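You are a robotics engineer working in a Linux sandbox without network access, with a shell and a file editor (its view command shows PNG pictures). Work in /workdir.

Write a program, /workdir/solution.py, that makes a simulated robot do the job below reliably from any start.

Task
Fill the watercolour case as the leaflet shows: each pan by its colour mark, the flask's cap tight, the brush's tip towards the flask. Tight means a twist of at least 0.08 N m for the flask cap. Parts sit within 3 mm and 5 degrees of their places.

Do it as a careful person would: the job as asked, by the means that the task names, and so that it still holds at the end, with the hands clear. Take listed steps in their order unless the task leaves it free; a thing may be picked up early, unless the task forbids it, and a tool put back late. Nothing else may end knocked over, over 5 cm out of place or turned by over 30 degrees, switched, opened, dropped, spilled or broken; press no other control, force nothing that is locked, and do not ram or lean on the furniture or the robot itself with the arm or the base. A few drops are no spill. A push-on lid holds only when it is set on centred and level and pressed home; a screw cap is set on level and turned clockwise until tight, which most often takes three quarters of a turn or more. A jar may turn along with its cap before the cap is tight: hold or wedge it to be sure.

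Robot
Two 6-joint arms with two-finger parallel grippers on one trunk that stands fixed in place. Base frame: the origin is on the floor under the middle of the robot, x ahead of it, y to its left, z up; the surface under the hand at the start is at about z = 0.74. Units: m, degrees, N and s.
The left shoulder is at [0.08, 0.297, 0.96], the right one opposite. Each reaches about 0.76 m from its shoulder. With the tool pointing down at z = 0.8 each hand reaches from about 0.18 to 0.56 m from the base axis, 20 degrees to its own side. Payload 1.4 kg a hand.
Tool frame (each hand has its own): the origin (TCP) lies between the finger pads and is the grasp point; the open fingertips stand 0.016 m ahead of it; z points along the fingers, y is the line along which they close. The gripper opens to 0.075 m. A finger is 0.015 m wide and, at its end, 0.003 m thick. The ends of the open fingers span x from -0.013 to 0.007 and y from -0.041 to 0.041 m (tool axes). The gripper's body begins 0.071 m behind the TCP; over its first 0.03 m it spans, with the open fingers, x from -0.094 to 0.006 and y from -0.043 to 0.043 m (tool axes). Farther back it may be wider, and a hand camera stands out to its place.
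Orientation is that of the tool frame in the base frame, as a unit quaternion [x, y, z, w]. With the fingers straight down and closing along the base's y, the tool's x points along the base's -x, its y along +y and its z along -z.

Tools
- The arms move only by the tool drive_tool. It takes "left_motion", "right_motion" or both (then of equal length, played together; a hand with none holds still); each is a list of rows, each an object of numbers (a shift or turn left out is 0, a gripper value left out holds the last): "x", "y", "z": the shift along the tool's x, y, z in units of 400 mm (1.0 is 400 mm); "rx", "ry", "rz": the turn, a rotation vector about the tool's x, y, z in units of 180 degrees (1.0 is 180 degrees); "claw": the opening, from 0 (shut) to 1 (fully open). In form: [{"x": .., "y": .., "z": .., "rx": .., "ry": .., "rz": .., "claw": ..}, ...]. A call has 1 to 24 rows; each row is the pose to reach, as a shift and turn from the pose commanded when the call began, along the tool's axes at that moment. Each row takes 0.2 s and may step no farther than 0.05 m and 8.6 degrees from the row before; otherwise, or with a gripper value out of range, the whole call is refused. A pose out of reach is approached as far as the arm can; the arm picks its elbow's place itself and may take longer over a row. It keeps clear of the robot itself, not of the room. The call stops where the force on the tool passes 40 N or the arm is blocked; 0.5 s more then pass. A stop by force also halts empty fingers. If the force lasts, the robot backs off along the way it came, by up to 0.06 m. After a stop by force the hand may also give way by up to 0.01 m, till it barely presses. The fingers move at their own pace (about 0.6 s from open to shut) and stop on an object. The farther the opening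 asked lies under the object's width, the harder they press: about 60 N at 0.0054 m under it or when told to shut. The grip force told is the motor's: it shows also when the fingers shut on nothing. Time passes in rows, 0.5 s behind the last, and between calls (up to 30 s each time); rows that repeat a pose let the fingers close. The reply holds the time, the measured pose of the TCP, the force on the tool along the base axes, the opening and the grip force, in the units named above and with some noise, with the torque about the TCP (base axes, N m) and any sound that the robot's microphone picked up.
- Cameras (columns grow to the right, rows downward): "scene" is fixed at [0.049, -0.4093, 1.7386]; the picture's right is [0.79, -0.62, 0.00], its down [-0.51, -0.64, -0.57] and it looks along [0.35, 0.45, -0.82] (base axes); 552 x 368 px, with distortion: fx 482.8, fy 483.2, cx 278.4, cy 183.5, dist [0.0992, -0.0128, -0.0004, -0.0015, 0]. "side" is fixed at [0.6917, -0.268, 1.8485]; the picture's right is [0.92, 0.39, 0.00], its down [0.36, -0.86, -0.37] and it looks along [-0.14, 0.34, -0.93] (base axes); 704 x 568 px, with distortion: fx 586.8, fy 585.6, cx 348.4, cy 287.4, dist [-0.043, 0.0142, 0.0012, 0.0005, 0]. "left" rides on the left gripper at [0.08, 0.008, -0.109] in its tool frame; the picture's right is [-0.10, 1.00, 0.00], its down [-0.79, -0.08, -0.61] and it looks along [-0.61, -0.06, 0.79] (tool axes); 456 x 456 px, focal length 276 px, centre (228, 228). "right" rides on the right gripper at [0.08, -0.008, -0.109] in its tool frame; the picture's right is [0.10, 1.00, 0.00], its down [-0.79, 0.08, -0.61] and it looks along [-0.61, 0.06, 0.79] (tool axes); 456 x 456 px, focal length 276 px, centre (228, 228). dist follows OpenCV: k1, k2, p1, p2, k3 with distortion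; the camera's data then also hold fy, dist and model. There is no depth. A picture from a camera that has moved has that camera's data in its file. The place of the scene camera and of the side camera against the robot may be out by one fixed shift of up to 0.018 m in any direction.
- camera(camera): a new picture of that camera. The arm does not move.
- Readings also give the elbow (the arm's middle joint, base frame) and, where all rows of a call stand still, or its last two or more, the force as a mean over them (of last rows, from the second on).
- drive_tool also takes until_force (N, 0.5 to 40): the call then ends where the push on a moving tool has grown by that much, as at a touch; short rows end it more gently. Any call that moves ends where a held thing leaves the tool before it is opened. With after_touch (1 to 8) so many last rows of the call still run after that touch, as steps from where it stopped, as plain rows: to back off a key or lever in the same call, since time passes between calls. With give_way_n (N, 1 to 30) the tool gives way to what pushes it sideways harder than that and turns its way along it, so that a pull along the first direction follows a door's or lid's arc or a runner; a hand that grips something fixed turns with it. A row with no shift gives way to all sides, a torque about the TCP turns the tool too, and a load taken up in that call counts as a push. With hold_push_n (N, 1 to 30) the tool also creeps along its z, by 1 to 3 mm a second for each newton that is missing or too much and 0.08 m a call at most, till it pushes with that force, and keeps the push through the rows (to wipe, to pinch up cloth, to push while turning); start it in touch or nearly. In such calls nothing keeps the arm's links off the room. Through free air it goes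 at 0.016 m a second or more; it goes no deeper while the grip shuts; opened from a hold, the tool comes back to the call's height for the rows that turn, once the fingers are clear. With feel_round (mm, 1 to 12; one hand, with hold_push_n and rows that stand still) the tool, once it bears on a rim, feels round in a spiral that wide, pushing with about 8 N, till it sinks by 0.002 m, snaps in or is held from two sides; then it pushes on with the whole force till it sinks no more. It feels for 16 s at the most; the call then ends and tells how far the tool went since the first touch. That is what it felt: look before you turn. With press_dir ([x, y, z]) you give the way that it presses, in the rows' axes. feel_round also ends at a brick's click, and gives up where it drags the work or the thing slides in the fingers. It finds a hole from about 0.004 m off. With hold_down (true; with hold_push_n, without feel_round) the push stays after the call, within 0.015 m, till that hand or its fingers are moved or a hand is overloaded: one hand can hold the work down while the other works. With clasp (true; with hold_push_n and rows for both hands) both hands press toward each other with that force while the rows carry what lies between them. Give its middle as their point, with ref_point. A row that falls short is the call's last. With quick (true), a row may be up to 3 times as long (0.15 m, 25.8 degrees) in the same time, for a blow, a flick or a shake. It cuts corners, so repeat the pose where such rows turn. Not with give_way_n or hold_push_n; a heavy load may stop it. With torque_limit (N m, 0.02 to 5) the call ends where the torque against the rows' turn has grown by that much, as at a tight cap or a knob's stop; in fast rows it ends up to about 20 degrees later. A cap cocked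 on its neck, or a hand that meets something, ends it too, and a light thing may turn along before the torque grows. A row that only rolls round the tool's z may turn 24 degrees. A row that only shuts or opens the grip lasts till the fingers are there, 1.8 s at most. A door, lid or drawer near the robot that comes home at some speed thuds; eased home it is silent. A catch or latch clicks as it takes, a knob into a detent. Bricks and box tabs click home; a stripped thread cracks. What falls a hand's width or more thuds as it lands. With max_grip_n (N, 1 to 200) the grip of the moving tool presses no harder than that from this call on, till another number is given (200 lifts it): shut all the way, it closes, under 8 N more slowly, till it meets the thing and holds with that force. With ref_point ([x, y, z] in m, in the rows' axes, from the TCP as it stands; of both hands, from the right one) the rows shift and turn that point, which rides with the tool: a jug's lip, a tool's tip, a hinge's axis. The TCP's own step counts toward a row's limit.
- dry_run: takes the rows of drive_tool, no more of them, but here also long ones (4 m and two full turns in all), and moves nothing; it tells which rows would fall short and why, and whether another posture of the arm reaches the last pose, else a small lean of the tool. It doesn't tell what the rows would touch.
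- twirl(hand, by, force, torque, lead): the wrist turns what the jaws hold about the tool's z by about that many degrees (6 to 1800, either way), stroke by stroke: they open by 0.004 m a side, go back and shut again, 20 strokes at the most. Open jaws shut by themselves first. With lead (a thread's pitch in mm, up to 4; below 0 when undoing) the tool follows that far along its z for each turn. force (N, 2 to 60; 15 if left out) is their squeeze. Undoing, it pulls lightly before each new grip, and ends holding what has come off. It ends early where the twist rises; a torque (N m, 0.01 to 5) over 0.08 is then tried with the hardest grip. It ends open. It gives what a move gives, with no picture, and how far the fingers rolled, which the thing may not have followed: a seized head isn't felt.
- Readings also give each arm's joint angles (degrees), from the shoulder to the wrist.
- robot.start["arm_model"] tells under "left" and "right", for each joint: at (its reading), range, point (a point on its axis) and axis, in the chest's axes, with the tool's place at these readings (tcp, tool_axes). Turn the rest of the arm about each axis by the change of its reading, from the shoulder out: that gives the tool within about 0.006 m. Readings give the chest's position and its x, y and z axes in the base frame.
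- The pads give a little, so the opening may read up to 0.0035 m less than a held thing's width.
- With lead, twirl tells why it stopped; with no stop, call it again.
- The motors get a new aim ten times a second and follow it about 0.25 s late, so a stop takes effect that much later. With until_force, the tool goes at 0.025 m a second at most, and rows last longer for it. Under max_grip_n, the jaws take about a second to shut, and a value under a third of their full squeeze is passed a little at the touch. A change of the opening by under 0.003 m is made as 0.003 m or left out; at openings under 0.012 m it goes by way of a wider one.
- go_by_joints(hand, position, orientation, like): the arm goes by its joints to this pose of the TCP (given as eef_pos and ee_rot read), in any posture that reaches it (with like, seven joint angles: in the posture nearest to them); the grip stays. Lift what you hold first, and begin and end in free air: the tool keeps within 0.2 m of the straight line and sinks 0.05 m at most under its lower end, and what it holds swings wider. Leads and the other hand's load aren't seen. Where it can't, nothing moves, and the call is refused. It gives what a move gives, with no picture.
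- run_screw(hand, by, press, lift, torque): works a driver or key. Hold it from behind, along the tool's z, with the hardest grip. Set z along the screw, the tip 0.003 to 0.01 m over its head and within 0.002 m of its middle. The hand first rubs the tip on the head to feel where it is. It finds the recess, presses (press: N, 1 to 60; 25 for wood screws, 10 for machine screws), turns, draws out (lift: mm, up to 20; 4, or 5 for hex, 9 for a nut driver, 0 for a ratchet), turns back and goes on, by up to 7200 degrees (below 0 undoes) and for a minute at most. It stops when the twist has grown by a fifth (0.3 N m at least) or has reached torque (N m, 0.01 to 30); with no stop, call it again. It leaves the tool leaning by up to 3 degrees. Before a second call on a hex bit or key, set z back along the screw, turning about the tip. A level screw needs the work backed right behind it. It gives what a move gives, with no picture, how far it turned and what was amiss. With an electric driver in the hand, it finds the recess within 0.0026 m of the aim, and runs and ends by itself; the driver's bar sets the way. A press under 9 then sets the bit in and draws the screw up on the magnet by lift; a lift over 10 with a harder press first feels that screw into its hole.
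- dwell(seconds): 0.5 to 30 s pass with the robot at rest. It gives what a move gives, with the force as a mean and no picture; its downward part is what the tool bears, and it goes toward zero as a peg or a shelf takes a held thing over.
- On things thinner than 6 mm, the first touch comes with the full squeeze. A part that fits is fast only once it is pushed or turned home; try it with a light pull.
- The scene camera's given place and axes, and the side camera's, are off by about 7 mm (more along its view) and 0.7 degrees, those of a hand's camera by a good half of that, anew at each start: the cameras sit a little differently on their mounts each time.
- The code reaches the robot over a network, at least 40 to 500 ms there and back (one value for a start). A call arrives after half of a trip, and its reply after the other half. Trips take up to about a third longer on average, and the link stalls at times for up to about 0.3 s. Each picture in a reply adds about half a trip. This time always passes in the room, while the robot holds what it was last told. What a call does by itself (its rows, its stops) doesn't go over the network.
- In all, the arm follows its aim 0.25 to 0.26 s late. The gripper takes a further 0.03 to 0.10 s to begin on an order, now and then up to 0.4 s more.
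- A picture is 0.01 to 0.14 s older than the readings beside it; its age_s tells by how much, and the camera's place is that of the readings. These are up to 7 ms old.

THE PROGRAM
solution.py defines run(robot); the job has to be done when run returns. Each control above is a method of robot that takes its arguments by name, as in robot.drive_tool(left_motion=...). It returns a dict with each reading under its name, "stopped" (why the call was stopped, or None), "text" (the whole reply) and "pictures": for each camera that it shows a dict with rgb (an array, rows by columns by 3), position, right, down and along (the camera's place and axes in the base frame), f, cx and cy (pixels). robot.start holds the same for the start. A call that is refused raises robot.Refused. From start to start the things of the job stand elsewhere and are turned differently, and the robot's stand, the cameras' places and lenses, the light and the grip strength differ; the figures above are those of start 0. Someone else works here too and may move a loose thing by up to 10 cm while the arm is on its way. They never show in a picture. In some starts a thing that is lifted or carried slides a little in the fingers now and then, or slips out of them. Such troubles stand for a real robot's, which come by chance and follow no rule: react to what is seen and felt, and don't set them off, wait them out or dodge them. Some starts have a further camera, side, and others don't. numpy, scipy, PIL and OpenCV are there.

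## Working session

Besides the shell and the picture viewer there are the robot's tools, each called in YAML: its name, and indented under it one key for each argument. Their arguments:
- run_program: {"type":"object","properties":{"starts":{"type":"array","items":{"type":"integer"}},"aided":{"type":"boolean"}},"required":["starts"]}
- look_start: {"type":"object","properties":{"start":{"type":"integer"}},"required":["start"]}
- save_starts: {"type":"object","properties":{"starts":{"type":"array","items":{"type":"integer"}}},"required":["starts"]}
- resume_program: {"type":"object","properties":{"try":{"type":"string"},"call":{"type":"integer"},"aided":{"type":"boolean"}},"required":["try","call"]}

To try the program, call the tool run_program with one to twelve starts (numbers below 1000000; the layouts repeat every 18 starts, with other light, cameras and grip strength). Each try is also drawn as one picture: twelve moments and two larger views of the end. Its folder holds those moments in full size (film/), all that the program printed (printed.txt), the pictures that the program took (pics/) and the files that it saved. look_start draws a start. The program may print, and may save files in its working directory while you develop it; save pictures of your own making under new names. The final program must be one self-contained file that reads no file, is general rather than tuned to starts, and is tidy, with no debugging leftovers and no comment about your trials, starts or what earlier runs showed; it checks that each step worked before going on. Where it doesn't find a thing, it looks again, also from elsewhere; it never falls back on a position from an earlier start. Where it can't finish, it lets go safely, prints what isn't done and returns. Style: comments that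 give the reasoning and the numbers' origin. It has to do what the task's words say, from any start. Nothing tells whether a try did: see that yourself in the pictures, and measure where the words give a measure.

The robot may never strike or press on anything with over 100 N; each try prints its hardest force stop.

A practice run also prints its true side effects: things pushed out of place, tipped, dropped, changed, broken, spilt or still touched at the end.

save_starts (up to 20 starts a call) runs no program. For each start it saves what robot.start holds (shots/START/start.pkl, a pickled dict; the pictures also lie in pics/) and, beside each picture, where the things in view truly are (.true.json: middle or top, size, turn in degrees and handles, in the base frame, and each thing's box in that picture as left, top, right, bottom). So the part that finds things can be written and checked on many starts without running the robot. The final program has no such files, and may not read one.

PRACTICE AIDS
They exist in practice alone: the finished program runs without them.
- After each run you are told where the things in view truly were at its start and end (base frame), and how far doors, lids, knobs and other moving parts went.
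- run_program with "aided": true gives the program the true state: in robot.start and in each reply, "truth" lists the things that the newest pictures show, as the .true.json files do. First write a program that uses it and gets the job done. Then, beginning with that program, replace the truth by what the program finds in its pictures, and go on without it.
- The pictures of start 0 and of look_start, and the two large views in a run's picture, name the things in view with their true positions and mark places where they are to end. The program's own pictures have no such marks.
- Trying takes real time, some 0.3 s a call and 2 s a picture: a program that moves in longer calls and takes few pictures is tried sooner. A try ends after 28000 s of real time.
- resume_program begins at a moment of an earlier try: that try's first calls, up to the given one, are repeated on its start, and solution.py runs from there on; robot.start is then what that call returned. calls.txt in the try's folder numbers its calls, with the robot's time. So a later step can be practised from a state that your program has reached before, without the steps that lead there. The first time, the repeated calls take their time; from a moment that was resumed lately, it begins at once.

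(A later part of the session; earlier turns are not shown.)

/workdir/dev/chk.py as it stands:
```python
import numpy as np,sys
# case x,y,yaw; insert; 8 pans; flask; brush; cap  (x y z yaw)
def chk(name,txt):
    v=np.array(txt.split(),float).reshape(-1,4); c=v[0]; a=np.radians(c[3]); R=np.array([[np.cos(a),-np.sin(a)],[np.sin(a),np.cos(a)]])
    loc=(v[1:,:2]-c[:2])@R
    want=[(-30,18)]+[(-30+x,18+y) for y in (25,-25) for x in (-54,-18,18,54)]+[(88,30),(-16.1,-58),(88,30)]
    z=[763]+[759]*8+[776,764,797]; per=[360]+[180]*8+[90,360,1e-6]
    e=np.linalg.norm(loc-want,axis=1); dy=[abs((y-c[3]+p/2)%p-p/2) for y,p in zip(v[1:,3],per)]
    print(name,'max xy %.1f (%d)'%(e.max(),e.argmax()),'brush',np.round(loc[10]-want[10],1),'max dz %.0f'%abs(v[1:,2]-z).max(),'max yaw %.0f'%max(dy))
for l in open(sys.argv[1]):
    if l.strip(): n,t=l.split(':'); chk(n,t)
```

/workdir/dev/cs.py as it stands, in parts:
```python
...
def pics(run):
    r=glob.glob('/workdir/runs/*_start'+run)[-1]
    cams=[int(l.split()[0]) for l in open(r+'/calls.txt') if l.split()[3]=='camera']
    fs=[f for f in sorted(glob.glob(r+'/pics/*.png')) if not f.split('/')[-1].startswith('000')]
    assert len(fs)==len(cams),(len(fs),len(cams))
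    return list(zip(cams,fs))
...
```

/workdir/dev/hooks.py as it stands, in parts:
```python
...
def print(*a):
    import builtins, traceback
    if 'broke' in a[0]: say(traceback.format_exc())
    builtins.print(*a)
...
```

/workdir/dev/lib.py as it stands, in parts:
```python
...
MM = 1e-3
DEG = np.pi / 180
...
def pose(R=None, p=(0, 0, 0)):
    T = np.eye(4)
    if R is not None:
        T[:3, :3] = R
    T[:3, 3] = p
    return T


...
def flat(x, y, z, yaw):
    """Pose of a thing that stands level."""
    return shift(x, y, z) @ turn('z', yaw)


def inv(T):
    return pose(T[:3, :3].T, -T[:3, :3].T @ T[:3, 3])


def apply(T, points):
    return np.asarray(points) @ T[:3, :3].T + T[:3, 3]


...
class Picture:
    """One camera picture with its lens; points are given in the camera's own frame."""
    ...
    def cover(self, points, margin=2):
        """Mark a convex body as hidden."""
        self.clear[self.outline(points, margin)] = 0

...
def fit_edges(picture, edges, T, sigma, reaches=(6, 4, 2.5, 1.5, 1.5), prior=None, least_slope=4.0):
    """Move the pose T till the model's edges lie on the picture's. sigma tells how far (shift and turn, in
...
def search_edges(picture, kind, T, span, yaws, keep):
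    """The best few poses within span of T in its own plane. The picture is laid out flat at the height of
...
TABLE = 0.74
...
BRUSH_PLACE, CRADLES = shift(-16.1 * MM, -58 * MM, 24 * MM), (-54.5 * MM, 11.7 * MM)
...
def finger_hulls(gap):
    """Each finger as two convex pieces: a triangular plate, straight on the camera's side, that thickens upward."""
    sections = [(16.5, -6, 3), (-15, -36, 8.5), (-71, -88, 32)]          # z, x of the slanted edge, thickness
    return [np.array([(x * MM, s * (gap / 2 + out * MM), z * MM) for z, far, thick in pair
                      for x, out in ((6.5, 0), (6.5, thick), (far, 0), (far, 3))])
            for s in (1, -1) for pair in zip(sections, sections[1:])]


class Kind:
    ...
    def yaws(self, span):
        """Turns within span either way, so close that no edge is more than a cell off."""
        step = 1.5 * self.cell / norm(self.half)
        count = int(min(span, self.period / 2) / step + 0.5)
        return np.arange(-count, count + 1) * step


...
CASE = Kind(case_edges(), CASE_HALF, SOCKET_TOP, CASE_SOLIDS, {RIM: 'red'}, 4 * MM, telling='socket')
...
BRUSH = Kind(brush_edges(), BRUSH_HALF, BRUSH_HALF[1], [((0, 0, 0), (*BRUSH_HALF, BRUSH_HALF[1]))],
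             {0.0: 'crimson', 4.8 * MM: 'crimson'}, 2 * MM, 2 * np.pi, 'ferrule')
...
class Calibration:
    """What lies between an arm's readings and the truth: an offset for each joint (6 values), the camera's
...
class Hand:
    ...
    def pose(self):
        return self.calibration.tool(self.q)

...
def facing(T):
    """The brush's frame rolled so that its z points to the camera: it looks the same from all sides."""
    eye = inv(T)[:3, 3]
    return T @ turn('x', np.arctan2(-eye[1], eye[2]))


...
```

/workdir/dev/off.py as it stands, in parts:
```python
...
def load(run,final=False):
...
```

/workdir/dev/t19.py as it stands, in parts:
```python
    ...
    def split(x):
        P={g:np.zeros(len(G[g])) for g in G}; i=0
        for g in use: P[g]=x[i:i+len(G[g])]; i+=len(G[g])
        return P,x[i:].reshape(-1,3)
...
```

```bash
cd /workdir; cat > dev/ends072.txt <<'E'
201: 391 43 752 -113 419 63 763 -113 463 104 759 67 449 70 759 -113 435 37 759 -113 421 4 759 67 417 123 759 -113 403 90 759 -113 389 57 759 -113 374 23 759 67 385 -50 776 156 344 81 764 -113 385 -50 797 -116
202: 369 -85 752 -11 343 -61 763 -11 295 -26 759 -11 330 -33 759 169 366 -40 759 -11 401 -48 759 168 285 -76 759 -12 321 -83 759 -12 355 -89 759 168 391 -97 759 -12 462 -73 776 78 344 -139 764 -11 462 -73 797 -125
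203: 361 -51 752 -89 379 -21 763 -90 403 33 759 -90 404 -3 759 -89 404 -39 759 90 404 -75 759 90 353 32 759 90 354 -4 759 -90 354 -39 759 90 354 -75 759 -89 392 -139 776 -91 304 -35 764 -89 392 -139 797 39
204: 361 42 752 -178 392 25 763 -178 446 2 759 -178 410 0 759 -178 374 -1 759 2 338 -2 759 2 445 52 759 -179 409 50 759 1 373 49 759 2 337 48 759 -178 274 9 776 -89 375 100 764 -178 274 9 797 64
205: 387 27 752 168 413 3 763 168 461 -32 759 -12 425 -25 759 -12 390 -18 759 168 355 -10 759 168 471 17 759 -12 436 24 759 -12 401 31 759 168 365 38 759 168 295 16 776 77 417 80 764 168 295 16 797 -167
206: 376 -184 752 -85 391 -152 763 -85 411 -96 759 -85 414 -132 759 95 418 -168 759 95 421 -204 759 95 361 -101 759 -85 365 -137 759 -85 368 -172 759 95 371 -208 759 -85 414 -269 776 -86 317 -176 764 -85 414 -269 797 86
E
python dev/chk.py dev/ends072.txt
```

```text
201 max xy 1.3 (8) brush [-0.5 -0.1] max dz 0 max yaw 1
202 max xy 1.9 (10) brush [1.9 0.2] max dz 0 max yaw 1
203 max xy 1.6 (10) brush [-0.9  1.3] max dz 0 max yaw 2
204 max xy 0.8 (2) brush [0.1 0.5] max dz 0 max yaw 1
205 max xy 2.2 (10) brush [-2.2 -0.1] max dz 0 max yaw 1
206 max xy 3.0 (10) brush [ 3.  -0.1] max dz 0 max yaw 1
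```

View /workdir/runs/072_start204/film.png

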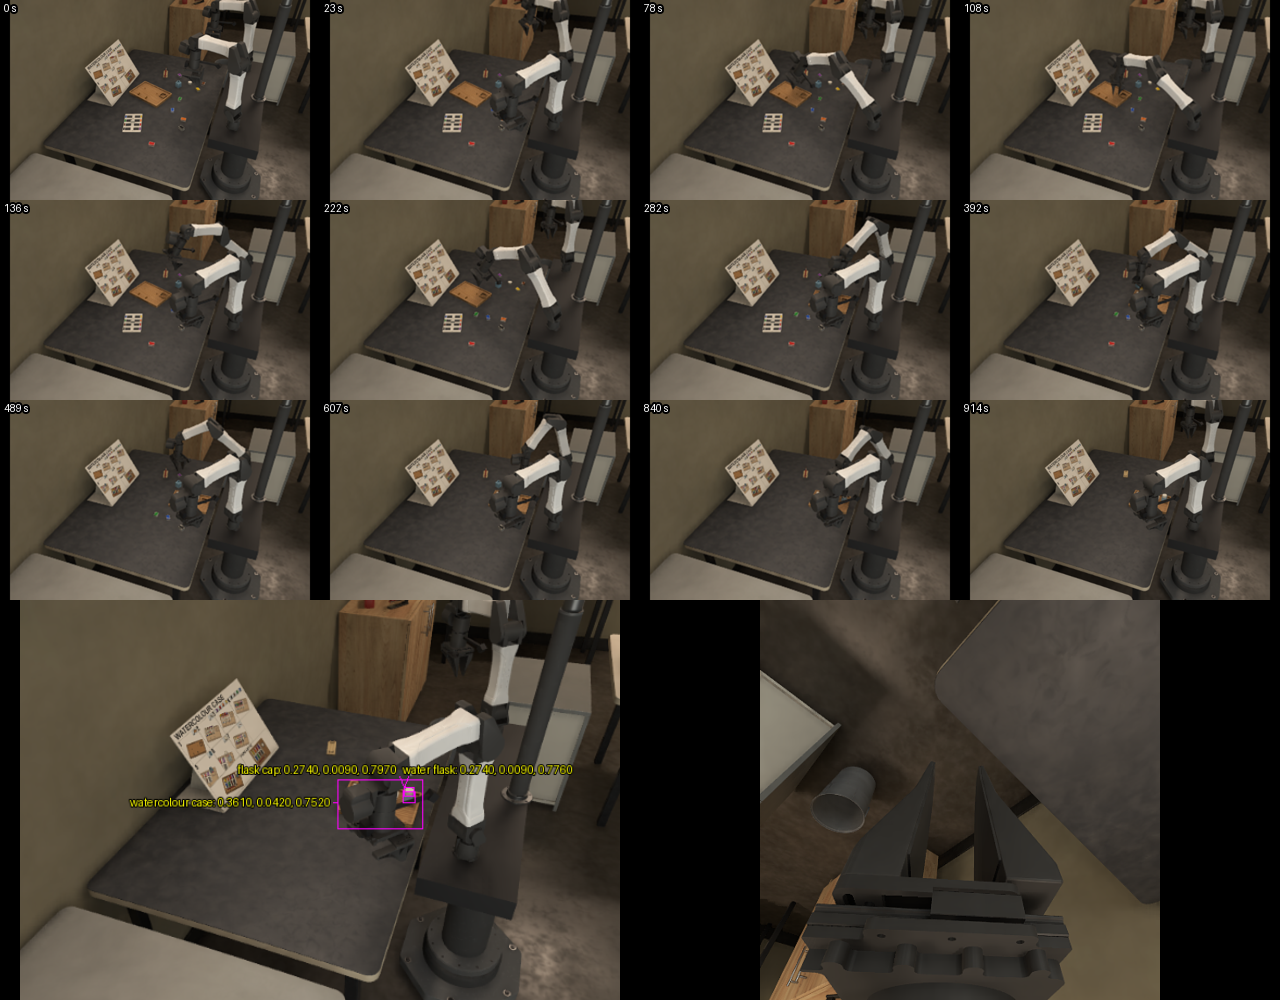

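```bash
cd /workdir; ls runs/072_start206/pics | grep png | tail -12; tail -45 runs/072_start206/calls.txt | cut -c1-160; cat dev/cs.py; grep -n "BRUSH\b" parts/p3_models.py parts/p5_find.py
```

```text
442_right.png
451_right.png
454_right.png
456_right.png
458_right.png
460_right.png
463_right.png
469_right.png
472_right.png
481_right.png
484_right.png
486_right.png
395 772.0 s drive_tool
396 772.2 s camera
397 773.7 s drive_tool
398 774.8 s drive_tool
399 775.9 s drive_tool
400 777.2 s drive_tool
401 778.2 s drive_tool
402 779.8 s drive_tool
403 781.7 s drive_tool
404 781.9 s camera
405 786.8 s drive_tool
406 788.1 s drive_tool
407 788.2 s camera
408 791.1 s drive_tool
409 791.2 s camera
410 794.3 s drive_tool
411 794.5 s camera
412 797.8 s drive_tool
413 797.9 s camera
414 802.8 s drive_tool
415 803.7 s drive_tool
416 803.9 s camera
417 806.3 s drive_tool
418 807.4 s drive_tool
419 808.4 s drive_tool
420 809.5 s drive_tool
421 810.6 s drive_tool
422 810.8 s camera
423 812.4 s drive_tool
424 814.3 s drive_tool
425 814.5 s camera
426 816.0 s drive_tool
427 817.0 s drive_tool
428 818.1 s drive_tool
429 819.2 s drive_tool
430 820.7 s drive_tool
431 822.2 s drive_tool
432 824.0 s drive_tool
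433 824.3 s camera
434 829.3 s drive_tool
435 830.6 s drive_tool
436 830.7 s camera
437 834.0 s drive_tool
438 834.2 s camera
439 839.1 s drive_tool
import glob,sys,cv2,numpy as np
def pics(run):
    r=glob.glob('/workdir/runs/*_start'+run)[-1]
    cams=[int(l.split()[0]) for l in open(r+'/calls.txt') if l.split()[3]=='camera']
    fs=[f for f in sorted(glob.glob(r+'/pics/*.png')) if not f.split('/')[-1].startswith('000')]
    assert len(fs)==len(cams),(len(fs),len(cams))
    return list(zip(cams,fs))
def sheet(items,cols,scale):
    ims=[]
    for tag,f in items:
        im=cv2.resize(cv2.imread(f)[:300],None,fx=scale,fy=scale,interpolation=cv2.INTER_AREA); im=np.clip(im*1.3,0,255).astype(np.uint8)
        cv2.putText(im,tag,(2,11),0,.38,(0,255,255),1); ims.append(im)
    while len(ims)%cols: ims.append(0*ims[0])
    cv2.imwrite('/workdir/dev/v.png',np.vstack([np.hstack(ims[k:k+cols]) for k in range(0,len(ims),cols)]))
if __name__=='__main__':
    items=[]
    for a in sys.argv[3:]:
        run,lo,hi=a.split(':'); items+=[(f'{run} {c} {f.split("_")[-1][0]}',f) for c,f in pics(run) if int(lo)<=c<=int(hi)]
    sheet(items,int(sys.argv[1]),float(sys.argv[2]))
parts/p3_models.py:183:BRUSH = Kind(brush_edges(), BRUSH_HALF, BRUSH_HALF[1], [((0, 0, 0), (*BRUSH_HALF, BRUSH_HALF[1]))],
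parts/p5_find.py:9:KINDS = {'case': CASE, 'insert': INSERT, 'flask': FLASK, 'cap': CAP, 'brush': BRUSH, 'rest': REST,
parts/p5_find.py:33:             BRUSH: patch((-0.02, 0, 0), (0.04, 0.003)), LYING_PAN: patch((-0.004, 0, kind.height), (0.002, 0.012)),
parts/p5_find.py:45:    return {CASE: red > 1.45 * blue, BRUSH: red > 1.45 * green and green < 1.3 * blue}.get(kind, white)
parts/p5_find.py:64:    if kind is BRUSH:
parts/p5_find.py:68:    if kind is BRUSH:
parts/p5_find.py:86:    least = 12 if kind is BRUSH else 4          # each end of the ferrule has 8 points, and one alone can deceive
parts/p5_find.py:103:    fits = [fit for fit in fits if fit.share > 0.7 and fit.whole > (0.25 if big or kind is BRUSH else 0.6)]
parts/p5_find.py:109:    long, top = kind in (INSERT, BRUSH), shift(z=min(kind.tops))
parts/p5_find.py:380:                if kind is BRUSH and fit.world[2, 3] > TABLE + BRUSH_ON_REST - 5 * MM:
```

```bash
cd /workdir; cat parts/p3_models.py
```

```text
# ---------------------------------------------------------------- the kit, measured in close pictures
# Each thing's frame has its origin under its middle, on the surface that it stands on.

TABLE = 0.74

CASE_HALF, CASE_INNER, FLOOR, RIM = (125 * MM, 85 * MM), (117.9 * MM, 77.9 * MM), 12.4 * MM, 20 * MM
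SOCKET, SOCKET_HALF, SOCKET_INNER, SOCKET_TOP = (88 * MM, 30 * MM), (21.5 * MM,) * 2, (16.5 * MM,) * 2, 23.9 * MM

INSERT_HALF, PLATE = (80 * MM, 54 * MM), 6 * MM
POCKETS = [(x * MM, y * MM) for y in (25, -25) for x in (-54, -18, 18, 54)]      # in the leaflet's order
POCKET_HALF = (11 * MM, 16.5 * MM)
MARK_Y, MARK_HALF = 48 * MM, (10.5 * MM, 4 * MM)
INSERT_PLACE = shift(-30 * MM, 18 * MM, FLOOR)            # where its holes lie over the pins
HOLES, HOLE_RADIUS = [(-36 * MM, -1 * MM), (70 * MM, 3 * MM)], 3.1 * MM
TAB_HALF, TAB_TOP = (4 * MM, 12 * MM), 22 * MM

PAN_HALF, PAN_RIM, PAN_TOP, PAINT_HALF = (10.5 * MM, 16 * MM), 14 * MM, 15 * MM, (9.1 * MM, 14.5 * MM)
BAND_HALF, BAND_FOOT, BAND_TOP = (10.6 * MM, 16.1 * MM), 7.2 * MM, 13.2 * MM
FLASK_HALF, SHOULDER, FLASK_TOP, NECK_RADIUS, MOUTH_RADIUS = (16 * MM,) * 2, 38 * MM, 48 * MM, 10.4 * MM, 7.2 * MM
CAP_RADIUS, CAP_TOP = 14.5 * MM, 14 * MM

# The brush's frame lies on its axis, halfway along it, with x towards the tip. The cradles don't fix it
# lengthwise; that place is measured in the leaflet's view from above.
BRUSH_PLACE, CRADLES = shift(-16.1 * MM, -58 * MM, 24 * MM), (-54.5 * MM, 11.7 * MM)
BRUSH_HALF, HANDLE_END, FERRULE_END, BRUSH_ON_REST = (77.5 * MM, 5 * MM), 27.8 * MM, 52 * MM, 17 * MM


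def add_walls(edges, centre, outer, inner, top, part, step):
    """The insides of four walls on the case's floor; upright faces are darker than level ones."""
    for out in SIDES:
        edges.side((*centre, top), inner, out, UP, 'red', part, [faces(-out)], step=step)
        edges.side((*centre, FLOOR), inner, out, -out, 'red', part, [faces(-out)], step=step, trim=3 * MM)
        half = np.where(out[:2], np.subtract(outer, inner) / 2, outer)
        edges.box((*(centre + out[:2] * np.add(outer, inner) / 2), (top + FLOOR) / 2), (*half, (top - FLOOR) / 2))


def case_edges():
    edges = Edges().rectangle((0, 0, RIM), CASE_HALF, True, 'red', 'rim', step=6 * MM, trim=7 * MM)
    add_walls(edges, (0, 0), CASE_HALF, CASE_INNER, RIM, 'walls', 8 * MM)
    add_walls(edges, SOCKET, SOCKET_HALF, SOCKET_INNER, SOCKET_TOP, 'socket', 3 * MM)
    for out in SIDES:
        edges.side((0, 0, 2.7 * MM), CASE_HALF, out, UP, 'red', 'foot', [faces(out)], step=12 * MM, trim=7 * MM)
        edges.side((*SOCKET, SOCKET_TOP), SOCKET_HALF, out, UP, 'red', 'socket', [faces(out)], trim=3 * MM)
        edges.side((*SOCKET, FLOOR), SOCKET_HALF, out, out, 'red', 'socket', [faces(out)], trim=3 * MM)
    return edges.done()


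def insert_edges():
    edges = Edges().rectangle((0, 0, PLATE), INSERT_HALF, True, 'blue', 'outline', trim=6 * MM, step=4 * MM)
    for x, y in POCKETS:
        edges.rectangle((x, y, PLATE), POCKET_HALF, False, 'blue', 'pockets', step=4 * MM)
        edges.rectangle((x, np.sign(y) * MARK_Y, PLATE + 0.3 * MM), MARK_HALF, False, 'white', 'marks', step=4 * MM)
    for x, y in HOLES:
        edges.circle((x, y, PLATE), HOLE_RADIUS, False, 'blue', 'holes', 12)
    return edges.box((0, 0, (TAB_TOP + PLATE) / 2), np.add((*TAB_HALF, (TAB_TOP - PLATE) / 2), MM)).done()


def pan_edges():
    """The paint stands 1 mm proud of a white rim; below that a painted band runs round the white body."""
    edges, spacing = Edges(), dict(trim=2 * MM, step=2.5 * MM)
    for out in SIDES:
        edges.side((0, 0, PAN_RIM), PAINT_HALF, out, out, 'white', 'paint', [out], **spacing)
        edges.side((0, 0, BAND_TOP), BAND_HALF, out, UP - out, 'white', 'rim', [out], **spacing)
        edges.side((0, 0, PAN_TOP), PAINT_HALF, out, out, 'white', 'paint', [-out, out + 0.8 * UP], **spacing)
        edges.side((0, 0, PAN_RIM), PAN_HALF, out, -out, 'white', 'rim', [-out, out + 0.8 * UP], **spacing)
        edges.side((0, 0, PAN_RIM), PAN_HALF, out, -out, 'any', 'rim', [-out - 0.8 * UP], **spacing)
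        edges.side((0, 0, BAND_FOOT), BAND_HALF, out, -UP, 'white', 'band', [faces(out, 0.35)], **spacing)
        edges.side((0, 0, 1 * MM), PAN_HALF, out, UP, 'white', 'foot', [faces(out, 0.35)], **spacing)
    return edges.done()


def flask_edges():
    """Mostly the outline: the side towards the camera is darker than the shoulder only in a steep view."""
    edges = Edges().block((0, 0), FLASK_HALF, 1.3 * MM, SHOULDER, 'cold', 'body')
    for out in SIDES:
        edges.side((0, 0, SHOULDER), FLASK_HALF, out, -out, 'blue', 'shoulder', [out, 0.45 * UP - out], trim=3 * MM)
    edges.circle(FLASK_TOP * UP, MOUTH_RADIUS, False, 'blue', 'neck', 24)
    edges.circle(FLASK_TOP * UP, NECK_RADIUS, True, 'blue', 'neck', 24, lambda out: [faces(out), 0.45 * UP - out])
    return edges.box((0, 0, 43 * MM), (9 * MM, 9 * MM, 4 * MM)).done()


def lying_flask_edges():
    """With the neck along x. From the foot's side the neck's end shows as an outline, from the other the mouth does."""
    radius, end, ahead = FLASK_HALF[0], FLASK_TOP - SHOULDER / 2, SIDES[0]
    edges = Edges().block((0, 0), (SHOULDER / 2, radius), 1 * MM, 2 * radius, 'cold', 'body')
    for angle in np.arange(0, 360, 20) * DEG:
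        out, centre = np.array([0, np.cos(angle), np.sin(angle)]), end * ahead + radius * UP
        along = np.cross(ahead, out)
        edges.point(centre + NECK_RADIUS * out, along, -ahead, 'cold', 'neck', [0.3 * UP - ahead, out - 0.3 * UP])
        edges.point(centre + MOUTH_RADIUS * out, along, out, 'blue', 'neck', [faces(ahead, 0.3)])
    return edges.box((end - 6 * MM, 0, radius), (5 * MM, 9 * MM, 9 * MM)).done()


def lying_pan_edges():
    """On a long side, with the paint towards x: the white foot, and the thin white rim beyond the band."""
    top, length, band, rim = 2 * PAN_HALF[0], PAN_HALF[1], BAND_FOOT - PAN_TOP / 2, BAND_TOP - PAN_TOP / 2
    middle = (band - PAN_TOP / 2) / 2, 0
    edges = Edges().block(middle, (BAND_FOOT / 2, length), 0.5 * MM, top, 'white', 'foot', SIDES[1:])
    edges.line((band, -length, top), (band, length, top), (-1, 0, 0), 'white', 'band')
    return edges.line((rim, -length, top), (rim, length, top), (1, 0, 0), 'white', 'rim').done()


def cap_edges():
    """The outline only: on the near side the top's edge and the ribs' upper ends look alike. The smooth
    top is 0.5 mm narrower than the ribs, and dark where the hand shades it."""
    edges = Edges().circle(CAP_TOP * UP, CAP_RADIUS - 0.5 * MM, True, 'any', 'top', 48, lambda out: [0.2 * UP - out])
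    return edges.circle(0 * UP, CAP_RADIUS - 0.2 * MM, True, 'white', 'foot', 48, lambda out: [faces(out, 0.3)]).done()


def brush_edges():
    """As seen from along its z; the handle tapers over its last 14 mm to a radius of 2.7 mm. Its flanks
    are shaded, so that it looks 0.3 mm a side thinner than it is."""
    edges, end, radius = Edges(), BRUSH_HALF[0], BRUSH_HALF[1] - 0.3 * MM
    for s in (1, -1):
        taper = 14 * MM - end, s * radius, 0
        edges.line(taper, (HANDLE_END, s * radius, 0), (0, -s, 0), 'crimson', 'handle', step=4 * MM)
        edges.line((-end, s * 2.7 * MM, 0), taper, (0, -s, 0), 'crimson', 'handle')
    across = dict(step=0.5 * MM, trim=0)
    for x, z, channel in ((HANDLE_END, 4.8 * MM, 'crimson'), (FERRULE_END, 4.3 * MM, 'white')):
        edges.line((x, -2 * MM, z), (x, 2 * MM, z), (-1, 0, 0), channel, 'ferrule', **across)
    return edges.line((-end, -MM, 2.5 * MM), (-end, MM, 2.5 * MM), (1, 0, 0), 'crimson', 'end', **across).done()


def finger_edges(gap):
    """The fingers' outlines against a bright ground, in the tool's frame."""
    edges = Edges()
    for s in (1, -1):
        def at(x, out, z):
            return np.array([x * MM, s * (gap / 2 + out * MM), z * MM])
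        back = [at(6, 3.4, 12.5), at(6, 5.7, -1), at(6, 7.7, -12), at(6, 10.6, -19), at(6, 16.4, -33)]
        for a, b in zip(back, back[1:]):
            edges.line(a, b, (0, s, 0), 'red', 'back', (), 1.5 * MM, 0)
        edges.line(at(-6, 0.1, 15.8), at(-25.5, 0.55, -4.1), (0, -s, 0), 'red', 'face', (), 1.5 * MM, 0)
        edges.line(at(5.5, 0.6, 16.2), at(5.5, 1.6, 16.2), (1, 0, 1), 'red', 'tip', (), 0.3 * MM, 0)
    edges.done().when[:] = -UP            # the camera is behind the tips
    return edges


def finger_hulls(gap):
    """Each finger as two convex pieces: a triangular plate, straight on the camera's side, that thickens upward."""
    sections = [(16.5, -6, 3), (-15, -36, 8.5), (-71, -88, 32)]          # z, x of the slanted edge, thickness
    return [np.array([(x * MM, s * (gap / 2 + out * MM), z * MM) for z, far, thick in pair
                      for x, out in ((6.5, 0), (6.5, thick), (far, 0), (far, 3))])
            for s in (1, -1) for pair in zip(sections, sections[1:])]


class Kind:
    """A kind of thing: its edges, its size, the boxes that fingers must keep off, how it is searched for
    (the height and channel of each top face, and the cell size) and after which turn it looks the same.
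    A part named as telling shows which end is which."""

    def __init__(self, edges, half, height, solids, tops, cell, period=np.pi, telling=None):
        self.edges, self.half, self.height = edges, np.array(half), height
        self.solids = solids or [((0, 0, height / 2), (*half, height / 2))]
        self.tops, self.cell, self.period, self.telling = tops, cell, period, telling
        ticks = [np.linspace(-h, h, 2 + int(h / (6 * MM))) for h in half]
        self.footprint = np.array(list(itertools.product(*ticks, [0.0])))

    def yaws(self, span):
        """Turns within span either way, so close that no edge is more than a cell off."""
        step = 1.5 * self.cell / norm(self.half)
        count = int(min(span, self.period / 2) / step + 0.5)
        return np.arange(-count, count + 1) * step


CASE_SOLIDS = (case_edges().boxes + [((x, BRUSH_PLACE[1, 3], 18 * MM), (3 * MM, 8 * MM, 6.3 * MM)) for x in CRADLES]
               + [(apply(INSERT_PLACE, (*hole, 6 * MM)), (2.6 * MM, 2.6 * MM, 6 * MM)) for hole in HOLES])
TAB_SOLID = ((0, 0, (TAB_TOP + PLATE) / 2), (*TAB_HALF, (TAB_TOP - PLATE) / 2))
FLASK_SOLIDS = [((0, 0, SHOULDER / 2), (*FLASK_HALF, SHOULDER / 2)),
                ((0, 0, FLASK_TOP / 2), (9 * MM, 9 * MM, FLASK_TOP / 2))]
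# The brush's rest, in the frame of the brush that lies on it: a plate and two notched blocks.
REST_SOLIDS = [(np.array(centre) * MM, np.array(half) * MM) for centre, half in (
    ((-8, 0, -14.5), (45, 16, 2.5)), ((-41, 0, -7), (3, 9, 6)), ((25, 0, -7), (3, 9, 6)))]

CASE = Kind(case_edges(), CASE_HALF, SOCKET_TOP, CASE_SOLIDS, {RIM: 'red'}, 4 * MM, telling='socket')
INSERT = Kind(insert_edges(), INSERT_HALF, PLATE, [TAB_SOLID], {PLATE: 'white'}, 2.5 * MM, telling='holes')
PAN = Kind(pan_edges(), PAN_HALF, PAN_TOP, None, {PAN_RIM: 'white'}, 1 * MM)
FLASK = Kind(flask_edges(), FLASK_HALF, FLASK_TOP, FLASK_SOLIDS, {SHOULDER: 'cold', FLASK_TOP: 'blue'},
             1.5 * MM, np.pi / 2)
CAP = Kind(cap_edges(), (CAP_RADIUS,) * 2, CAP_TOP, None, {CAP_TOP: 'white'}, 1.5 * MM, 1e-9)
BRUSH = Kind(brush_edges(), BRUSH_HALF, BRUSH_HALF[1], [((0, 0, 0), (*BRUSH_HALF, BRUSH_HALF[1]))],
             {0.0: 'crimson', 4.8 * MM: 'crimson'}, 2 * MM, 2 * np.pi, 'ferrule')
# What slips from the fingers may tumble. A quarter turn about its y stands it up, or lays the upturned pan on its side.
LYING_FLASK = Kind(lying_flask_edges(), (SHOULDER / 2, FLASK_HALF[0]), 2 * FLASK_HALF[0], None,
                   {2 * FLASK_HALF[0]: 'cold'}, 1.5 * MM, telling='neck')
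LYING_PAN = Kind(lying_pan_edges(), (PAN_TOP / 2, PAN_HALF[1]), 2 * PAN_HALF[0], None,
                 {2 * PAN_HALF[0]: 'white'}, 1 * MM, 2 * np.pi, 'rim')
UPTURNED_PAN = Kind(Edges().block((0, 0), PAN_HALF, PAN_TOP - BAND_FOOT, PAN_TOP, 'white', 'foot').done(),
                    PAN_HALF, PAN_TOP, None, {PAN_TOP: 'white'}, 1 * MM)
REST = Kind(None, (53 * MM, 16 * MM), 0.0, REST_SOLIDS, None, None)
```

```bash
cd /workdir; python dev/cs.py 3 1.0 206:396:438
```

```text
(no output)
```

View /workdir/dev/v.png

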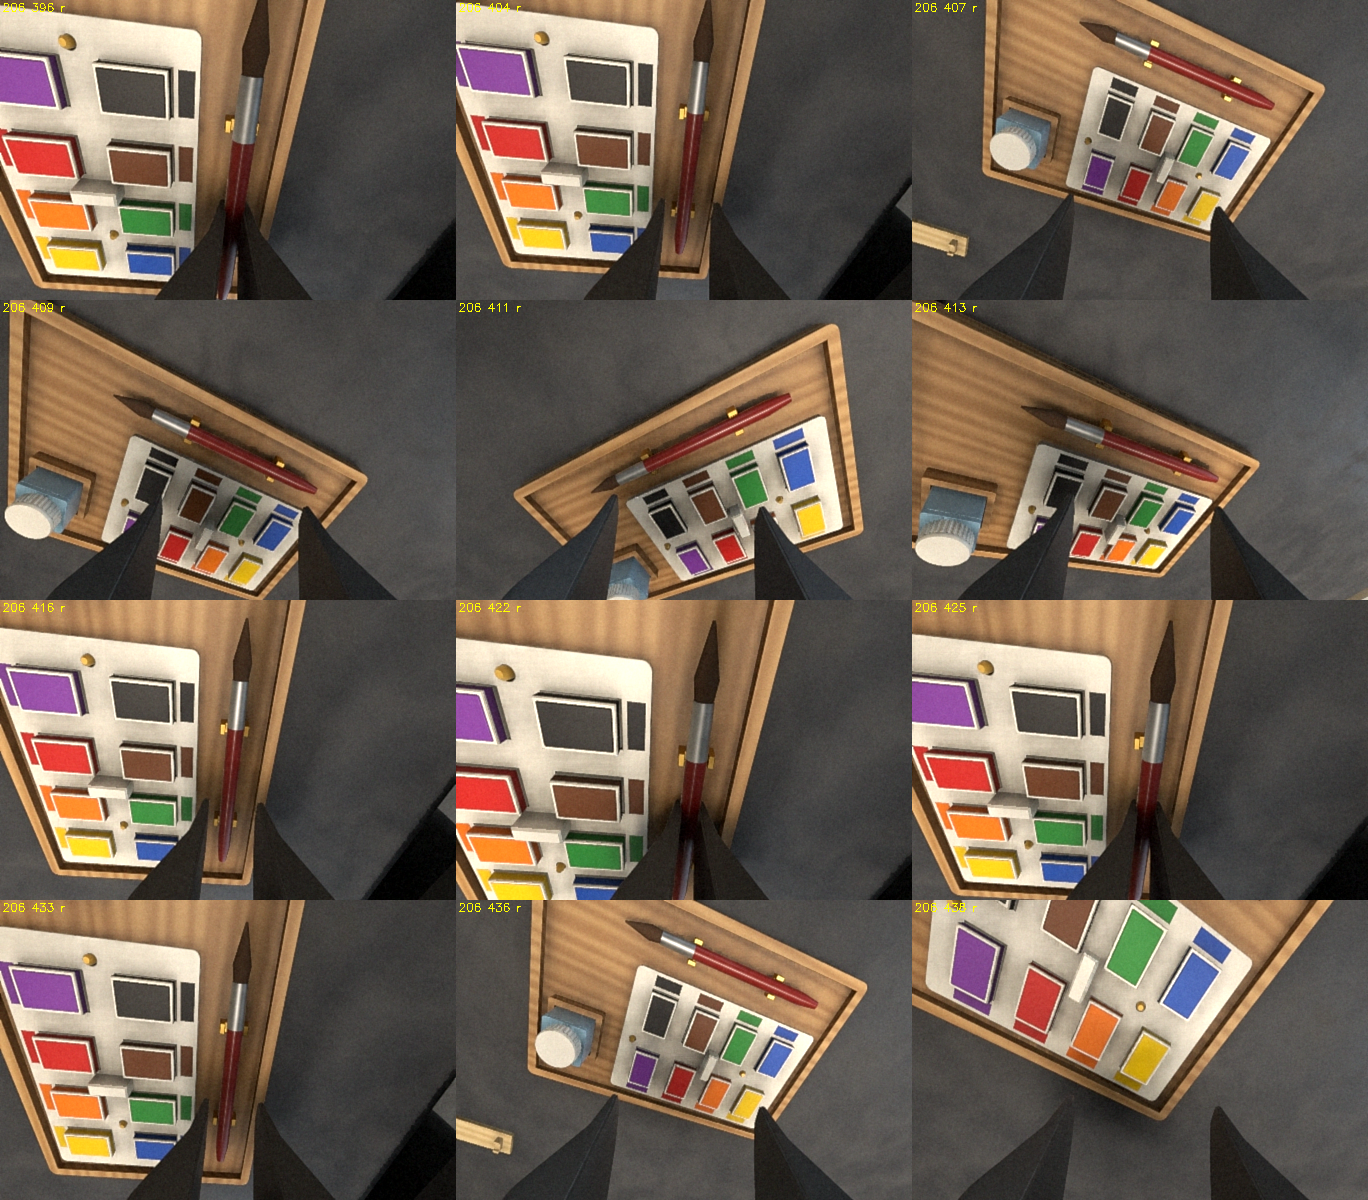

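```bash
cd /workdir; grep -n "def see_base" -A48 parts/p5_find.py; grep -n "^def agrees" -A12 parts/p5_find.py;  grep -n "^def facing" -A10 parts/*.py; cat runs/072_start206/pics/484_right.json | head -c 700; ls dev/t5[5-8].py; head -30 dev/t58.py
```

```text
351:    def see_base(self, picture, place):
352-        """Bring the case's pose up to date from a close picture, by whichever of case and insert tells
353-        better where that place in it is. They have 0.5 mm of play between them. A wall that is hardly in
354-        view can be taken for another edge, so only fits count that agree with the best supported one."""
355-        found = []
356-        for name in ('case', 'insert') if 'insert' in self.placed else ('case',):
357-            kind, view, guess = KINDS[name], picture.without(self.bodies(name)), inv(picture.T) @ self.at[name]
358-            for T in [guess] + search_edges(view, kind, guess, 0.02, kind.yaws(4 * DEG), 1):
359-                fit = fit_thing(view, kind, T, reaches=(8, 5, 2.5, 1.5, 1.5))
360-                if fit.share > 0.7 and fit.count >= 25:
361-                    offset = inv(INSERT_PLACE) if name == 'insert' else np.eye(4)
362-                    J = adjoint(inv(offset @ place))[:2]
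363-                    on_insert = abs(place[:2, 3] - INSERT_PLACE[:2, 3]).max() < 0.06
364-                    scatter = fit.covariance((1.0, 1.0, 1.5 * MM, 0.5 * DEG, 0.5 * DEG, 1.0))
365-                    doubt = np.sqrt(np.trace(J @ scatter @ J.T)) + 0.5 * MM * ((name == 'insert') != on_insert)
366-                    if doubt < 3 * MM * fit.share ** 2:
367-                        found.append((doubt / fit.share ** 2, fit.count * fit.share ** 2, level(fit.world @ offset)))
368-        if found:
369-            surest = max(found, key=lambda entry: entry[1])[2]
370-            found = [entry for entry in found if norm(((entry[2] - surest) @ place)[:2, 3]) < 3 * MM]
371-            self.set_case(min(found, key=lambda entry: entry[0])[2])
372-        return bool(found)
373-
374-    def see(self, picture, name, span, turns):
375-        """Update the place of a loose thing from this picture."""
376-        kind = KINDS[name]
377-        for fit in spot(picture, kind, level(self.at[name]), span, turns, 2 + int(span / 0.02)):
378-            if is_named(name, fit) and (span < 0.03 or not self.taken(name, fit)):
379-                self.at[name] = level(fit.world)
380-                if kind is BRUSH and fit.world[2, 3] > TABLE + BRUSH_ON_REST - 5 * MM:
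381-                    self.at['rest'] = self.at[name]
382-                return True
383-        return False
384-
385-    def has_room(self, name, T):
386-        """Whether a thing can be at T: not sunk into the table or the case's floor, nor where another is."""
387-        in_case = (abs(apply(inv(self.at['case']), T[:3, 3])[:2]) < CASE_INNER).all()
388-        others = [at for other, at in self.at.items() if other != name and KINDS[other] in (PAN, FLASK, CAP)]
389-        return (T[2, 3] > TABLE + FLOOR * in_case - 3.5 * MM
390-                and all(norm((at - T)[:3, 3] * (1, 1, 1.4)) > 0.014 for at in others))
391-
392-    def see_askew(self, picture, name, span, turns):
393-        """The same for a fallen thing. Far from where it was, it may lie on the table or on the case's things,
394-        and it may have tumbled; it then goes by the name of that form till it has been stood up."""
395-        near, found = self.at[name], []
396-        rest = TABLE + BRUSH_HALF[1] * (name == 'brush')
397-        forms, guesses = [name], [near]
398-        if span > 0.03:
399-            forms += TUMBLED.get(KINDS[name], ())
75:def agrees(fit, part, least=4):
76-    good, count = fit.parts.get(part, (0, 0))
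77-    return good >= max(least, 0.6 * count)
78-
79-
80-def fit_either_way(picture, kind, T, **options):
81-    """Where an outline fits both ways round, the telling part shows which is right."""
82-    fit = fit_thing(picture, kind, T, **options)
83-    if kind.telling and kind.period == np.pi:
84-        twin = fit_thing(picture, kind, fit.T @ turn('z', np.pi))
85-        fit = max(fit, twin, key=lambda f: np.dot(f.parts.get(kind.telling, (0, 0)), (2, -1)))
86-    least = 12 if kind is BRUSH else 4          # each end of the ferrule has 8 points, and one alone can deceive
87-    return fit if not kind.telling or agrees(fit, kind.telling, least) else Fit(T)
parts/p5_find.py:53:def facing(T):
parts/p5_find.py-54-    """The brush's frame rolled so that its z points to the camera: it looks the same from all sides."""
parts/p5_find.py-55-    eye = inv(T)[:3, 3]
parts/p5_find.py-56-    return T @ turn('x', np.arctan2(-eye[1], eye[2]))
parts/p5_find.py-57-
parts/p5_find.py-58-
parts/p5_find.py-59-def fit_thing(picture, kind, T, slack=(8 * MM, 0.2), unsure=None, reaches=(4, 2.5, 1.5, 1.5)):
parts/p5_find.py-60-    """Fit a thing near T (camera frame). slack is the doubt about its place and turn in its own plane,
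parts/p5_find.py-61-    unsure that about its height and tilt, which by default is the camera's own."""
parts/p5_find.py-62-    height, tilt = unsure or ((1.5 * MM, 0.5 * DEG) if picture.calibration.known else (15 * MM, 3 * DEG))
parts/p5_find.py-63-    sigma = np.array([slack[0], slack[0], height, tilt, tilt, slack[1]])
{"position": [0.3071, -0.2147, 0.9998], "right": [-0.4209, 0.9071, 0.0012], "down": [0.7205, 0.3335, 0.608], "along": [0.5511, 0.2568, -0.794], "f": 276.2, "cx": 228.0, "cy": 228.0, "age_s": 0.021}dev/t55.py
dev/t56.py
dev/t57.py
dev/t58.py
import cv2,numpy as np
from scipy.ndimage import map_coordinates
out=[]
S=5
for k in ('010','012','015','017','019'):
    im=cv2.imread(f'runs/048_start12/pics/{k}_right.png').astype(np.float32)
    g=im[...,0]  # blue: paper bright, case dark
    m=((im[...,2]>1.35*im[...,0])&(im[...,2]>50)).astype(np.uint8); m[310:]=0
    m=cv2.morphologyEx(m,cv2.MORPH_CLOSE,np.ones((5,5)))
    cs=cv2.findContours(m,cv2.RETR_EXTERNAL,cv2.CHAIN_APPROX_NONE)[0]
    cs=[c for c in cs if c[:,0,0].mean()<260 and cv2.contourArea(cv2.convexHull(c))>4000]
    c=cv2.convexHull(max(cs,key=lambda c:cv2.contourArea(cv2.convexHull(c))))[:,0].astype(np.float32)
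    q=np.array([c[(c@d).argmax()] for d in ((-1,-1),(1,-1),(1,1),(-1,1))],np.float32)
    # picture: flask on the left (+x), brush on top (-y)
    W=np.array([(125,-85),(-125,-85),(-125,85),(125,85)],np.float32)
    for it in range(4):
        H=cv2.getPerspectiveTransform(W,q); lines=[]
        for a,b in zip(q,np.roll(q,-1,0)):
            t=np.linspace(.1,.9,40)[:,None]; p=a+t*(b-a); n=np.array([(b-a)[1],-(b-a)[0]]); n/=np.linalg.norm(n)
            o=np.arange(-4,4.01,.1); L=p[:,None]+o[:,None]*n
            pr=map_coordinates(g,[L[...,1],L[...,0]],order=3); d=pr[:,10:]-pr[:,:-10]; e=p+o[5:-5][d.argmax(1)][:,None]*n
            v=cv2.fitLine(e.astype(np.float32),cv2.DIST_HUBER,0,.01,.01).ravel(); lines.append(np.cross([v[2],v[3],1],[v[2]+v[0],v[3]+v[1],1]))
        q=np.array([(lambda x:x[:2]/x[2])(np.cross(lines[i-1],lines[i])) for i in range(4)],np.float32)
    H=cv2.getPerspectiveTransform(W,q)
    X,Y=np.meshgrid(np.arange(-130,130,1/S),np.arange(-90,10,1/S)); P=cv2.perspectiveTransform(np.dstack([X,Y]).astype(np.float32),H)
    out.append(cv2.remap(im,P,None,cv2.INTER_CUBIC))
a=np.mean(out,0); v=np.clip(a*1.7,0,255).astype(np.uint8)
def tick(x,y0,y1,col): cv2.line(v,(int((x+130)*S),int((y0+90)*S)),(int((x+130)*S),int((y1+90)*S)),col,1)
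for x in (-77.5,27.8,52,77.5): tick(x-16.1,-76,-66,(0,255,0)); tick(x-13.4,-50,-42,(255,0,255))
for x in (-54.5,11.7): tick(x,-76,-68,(255,255,0))
```

```bash
cd /workdir; python - <<'E'
import cv2,numpy as np,sys
sys.path.insert(0,'dev')
from cs import pics
P=dict(pics('206'))
a=cv2.resize(cv2.imread(P[407])[10:130,160:380],None,fx=5,fy=5,interpolation=cv2.INTER_CUBIC)
b=cv2.resize(cv2.imread(P[436])[10:130,160:380],None,fx=5,fy=5,interpolation=cv2.INTER_CUBIC)
cv2.imwrite('dev/v.png',np.clip(np.vstack([a,b])*1.3,0,255).astype(np.uint8)); print(P[407],P[436],P[433],P[404])
E
```

```text
/workdir/runs/072_start206/pics/454_right.png /workdir/runs/072_start206/pics/484_right.png /workdir/runs/072_start206/pics/481_right.png /workdir/runs/072_start206/pics/451_right.png
```

View /workdir/dev/v.png

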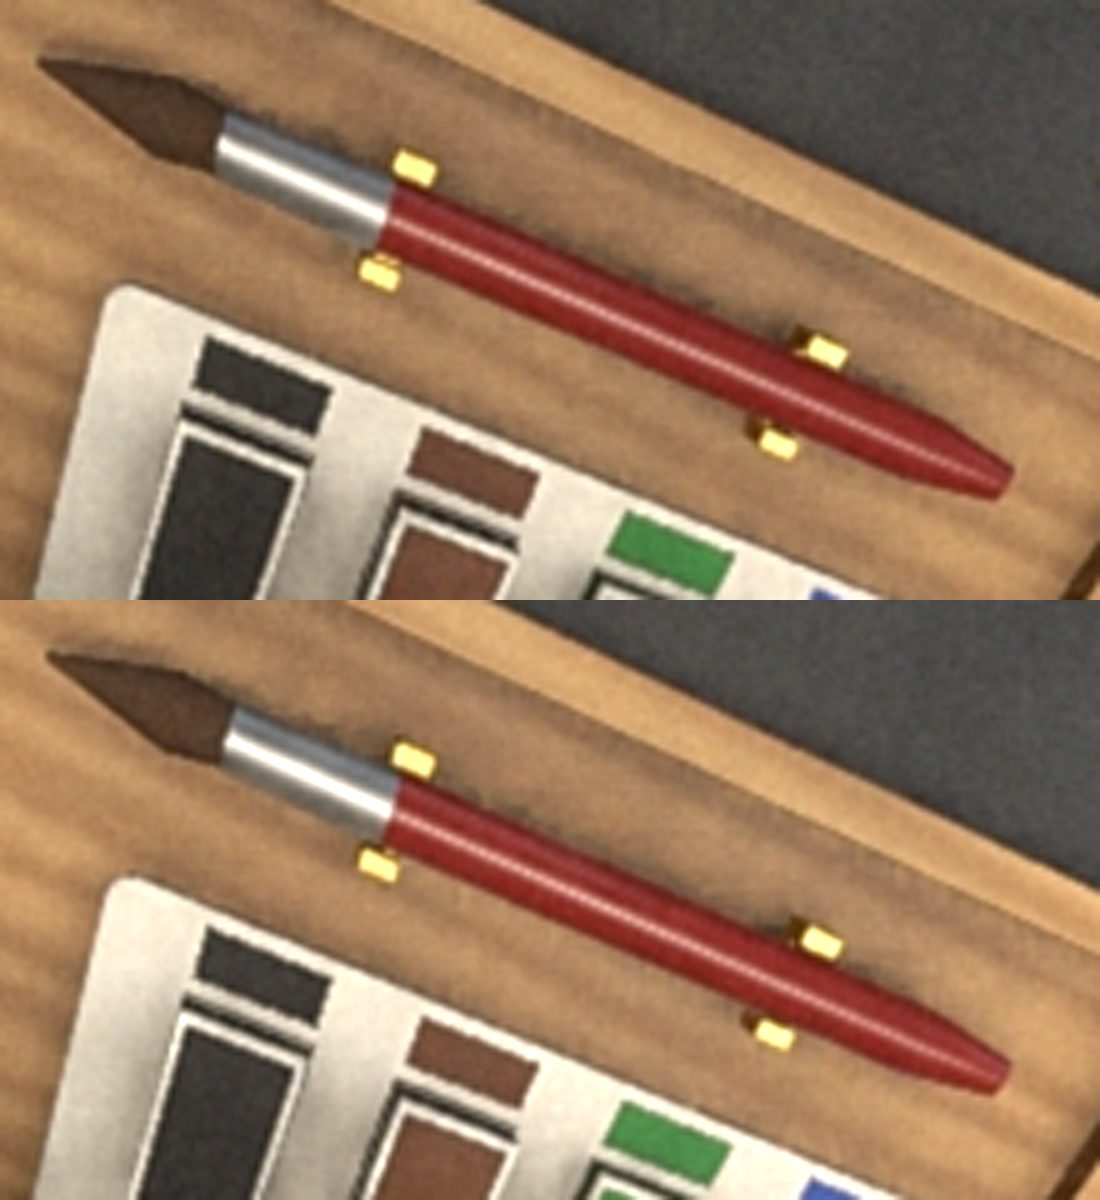

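```bash
cd /workdir/dev; cat > t61.py <<'E'
from off import *
import json,sys
from cs import pics
def picture(f):
    d=json.load(open(f[:-3]+'json')); d['rgb']=cv2.imread(f)[...,::-1].copy()
    side=f.split('_')[-1][:-4]
    M=pose(np.array([(-0.10,1,0),(-0.79,-0.08,-0.61),(-0.61,-0.06,0.79)]).T if side=='left' else np.array([(0.10,1,0),(-0.79,0.08,-0.61),(-0.61,0.06,0.79)]).T,(0.08,0.008 if side=='left' else -0.008,-0.109))
    M[:3,:3]=Rotation.from_matrix(M[:3,:3]).as_matrix()
    c=Calibration(side,M); p=Picture(d,c); p.clear[312:]=0
    for hull in finger_hulls(0.075): p.cover(apply(inv(M),hull),12)
    return p
def measure(p,case):
    best=None
    G=inv(p.given)@case
    for T in [G]+search_edges(p,CASE,G,0.04,CASE.yaws(8*DEG),3):
        f=fit_edges(p,CASE.edges,T,np.array([.02,.02,.02,.1,.1,.1]),(14,10,8,5,2.5,1.5,1.5))
        if best is None or f.count>best.count: best=f
    T=facing(best.T@BRUSH_PLACE)
    b=fit_edges(p,BRUSH.edges,T,np.array([5*MM,.7*MM,.5*MM,.5*DEG,.5*DEG,1*DEG]),(6,4,2,1.5,1.5))
    return best,b,(inv(T)@b.T)[:3,3]*1e3
if __name__=='__main__':
  for fn in sys.argv[1:]:
    for l in open(fn):
        if not l.strip(): continue
        n,t=l.split(':'); v=np.array(t.split(),float).reshape(-1,4); c=v[0]; case=flat(c[0]*MM,c[1]*MM,TABLE,c[3]*DEG)
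        true=apply(inv(case),v[11,:3]*MM)[0]*1e3+16.1
        out=[]
        for call,f in pics(n)[-4:]:
            p=picture(f)
            if p.given[2,3]<0.96: continue
            cf,b,d=measure(p,case)
            if cf.count>100 and b.share>.8: out.append(f'{call}: {d[0]:.1f} ({cf.count},{cf.share:.2f},{b.share:.2f})')
        print(n,'true %.1f'%true,*out)
E
python t61.py ends072.txt ends06[6-9].txt ends070.txt
```

```text
201 true -0.5 479: -1.4 (240,0.96,0.97) 482: -0.9 (254,0.86,0.81)
202 true 1.9 448: 1.0 (207,0.81,0.96)
203 true -0.9 443: -0.7 (199,0.83,0.96)
204 true 0.1 476: -0.6 (191,0.75,0.99)
205 true -2.2 436: -1.8 (190,0.82,0.99)
206 true 3.0 436: 1.4 (234,0.84,0.97)
177 true 1.7 487: 1.2 (237,0.81,0.99)
180 true -0.2
181 true 0.2 470: 0.5 (231,0.83,1.00)
183 true -1.5 491: -1.8 (241,0.95,1.00)
184 true -0.9 483: -1.0 (218,0.80,1.00)
185 true 1.1 434: 1.4 (212,0.86,1.00)
186 true 1.1 464: 1.4 (211,0.83,0.97)
187 true 0.9
188 true 0.0 447: 0.3 (241,0.86,1.00)
189 true -0.4 437: -0.6 (236,0.79,1.00)
190 true 0.7 441: -0.0 (213,0.80,0.96)
191 true -0.9 416: 7.3 (160,0.66,0.99)
192 true -0.1 424: -0.5 (236,0.85,1.00)
193 true 0.1 451: -0.3 (194,0.92,0.99)
194 true 0.8 438: 0.0 (243,0.84,0.99)
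196 true 1.1 569: 0.3 (202,0.75,0.94)
197 true -0.9 480: -1.5 (210,0.79,0.96)
200 true 0.2 473: -0.5 (220,0.97,0.99)
1201 true 2.1 456: 2.1 (198,0.91,0.92) 458: 1.9 (137,0.96,1.00)
2318 true -0.6 477: -0.3 (226,0.81,0.97)
3407 true 2.1
4512 true 2.0 433: 1.9 (237,0.85,0.99)
5629 true 2.1 422: 0.9 (200,0.90,0.97)
6734 true -0.8 502: -1.2 (196,0.83,0.97)
7203 true 0.7 431: 1.0 (240,0.96,0.98) 434: 1.2 (263,0.89,0.93)
8104 true 0.6 445: 0.7 (228,0.80,0.97)
9006 true -0.9 502: -1.5 (213,0.83,1.00)
10807 true 0.2 501: 1.5 (165,0.59,0.85)
12608 true 0.0 404: -0.5 (217,0.83,0.97)
14409 true -1.6 536: -2.1 (204,0.81,1.00)
```

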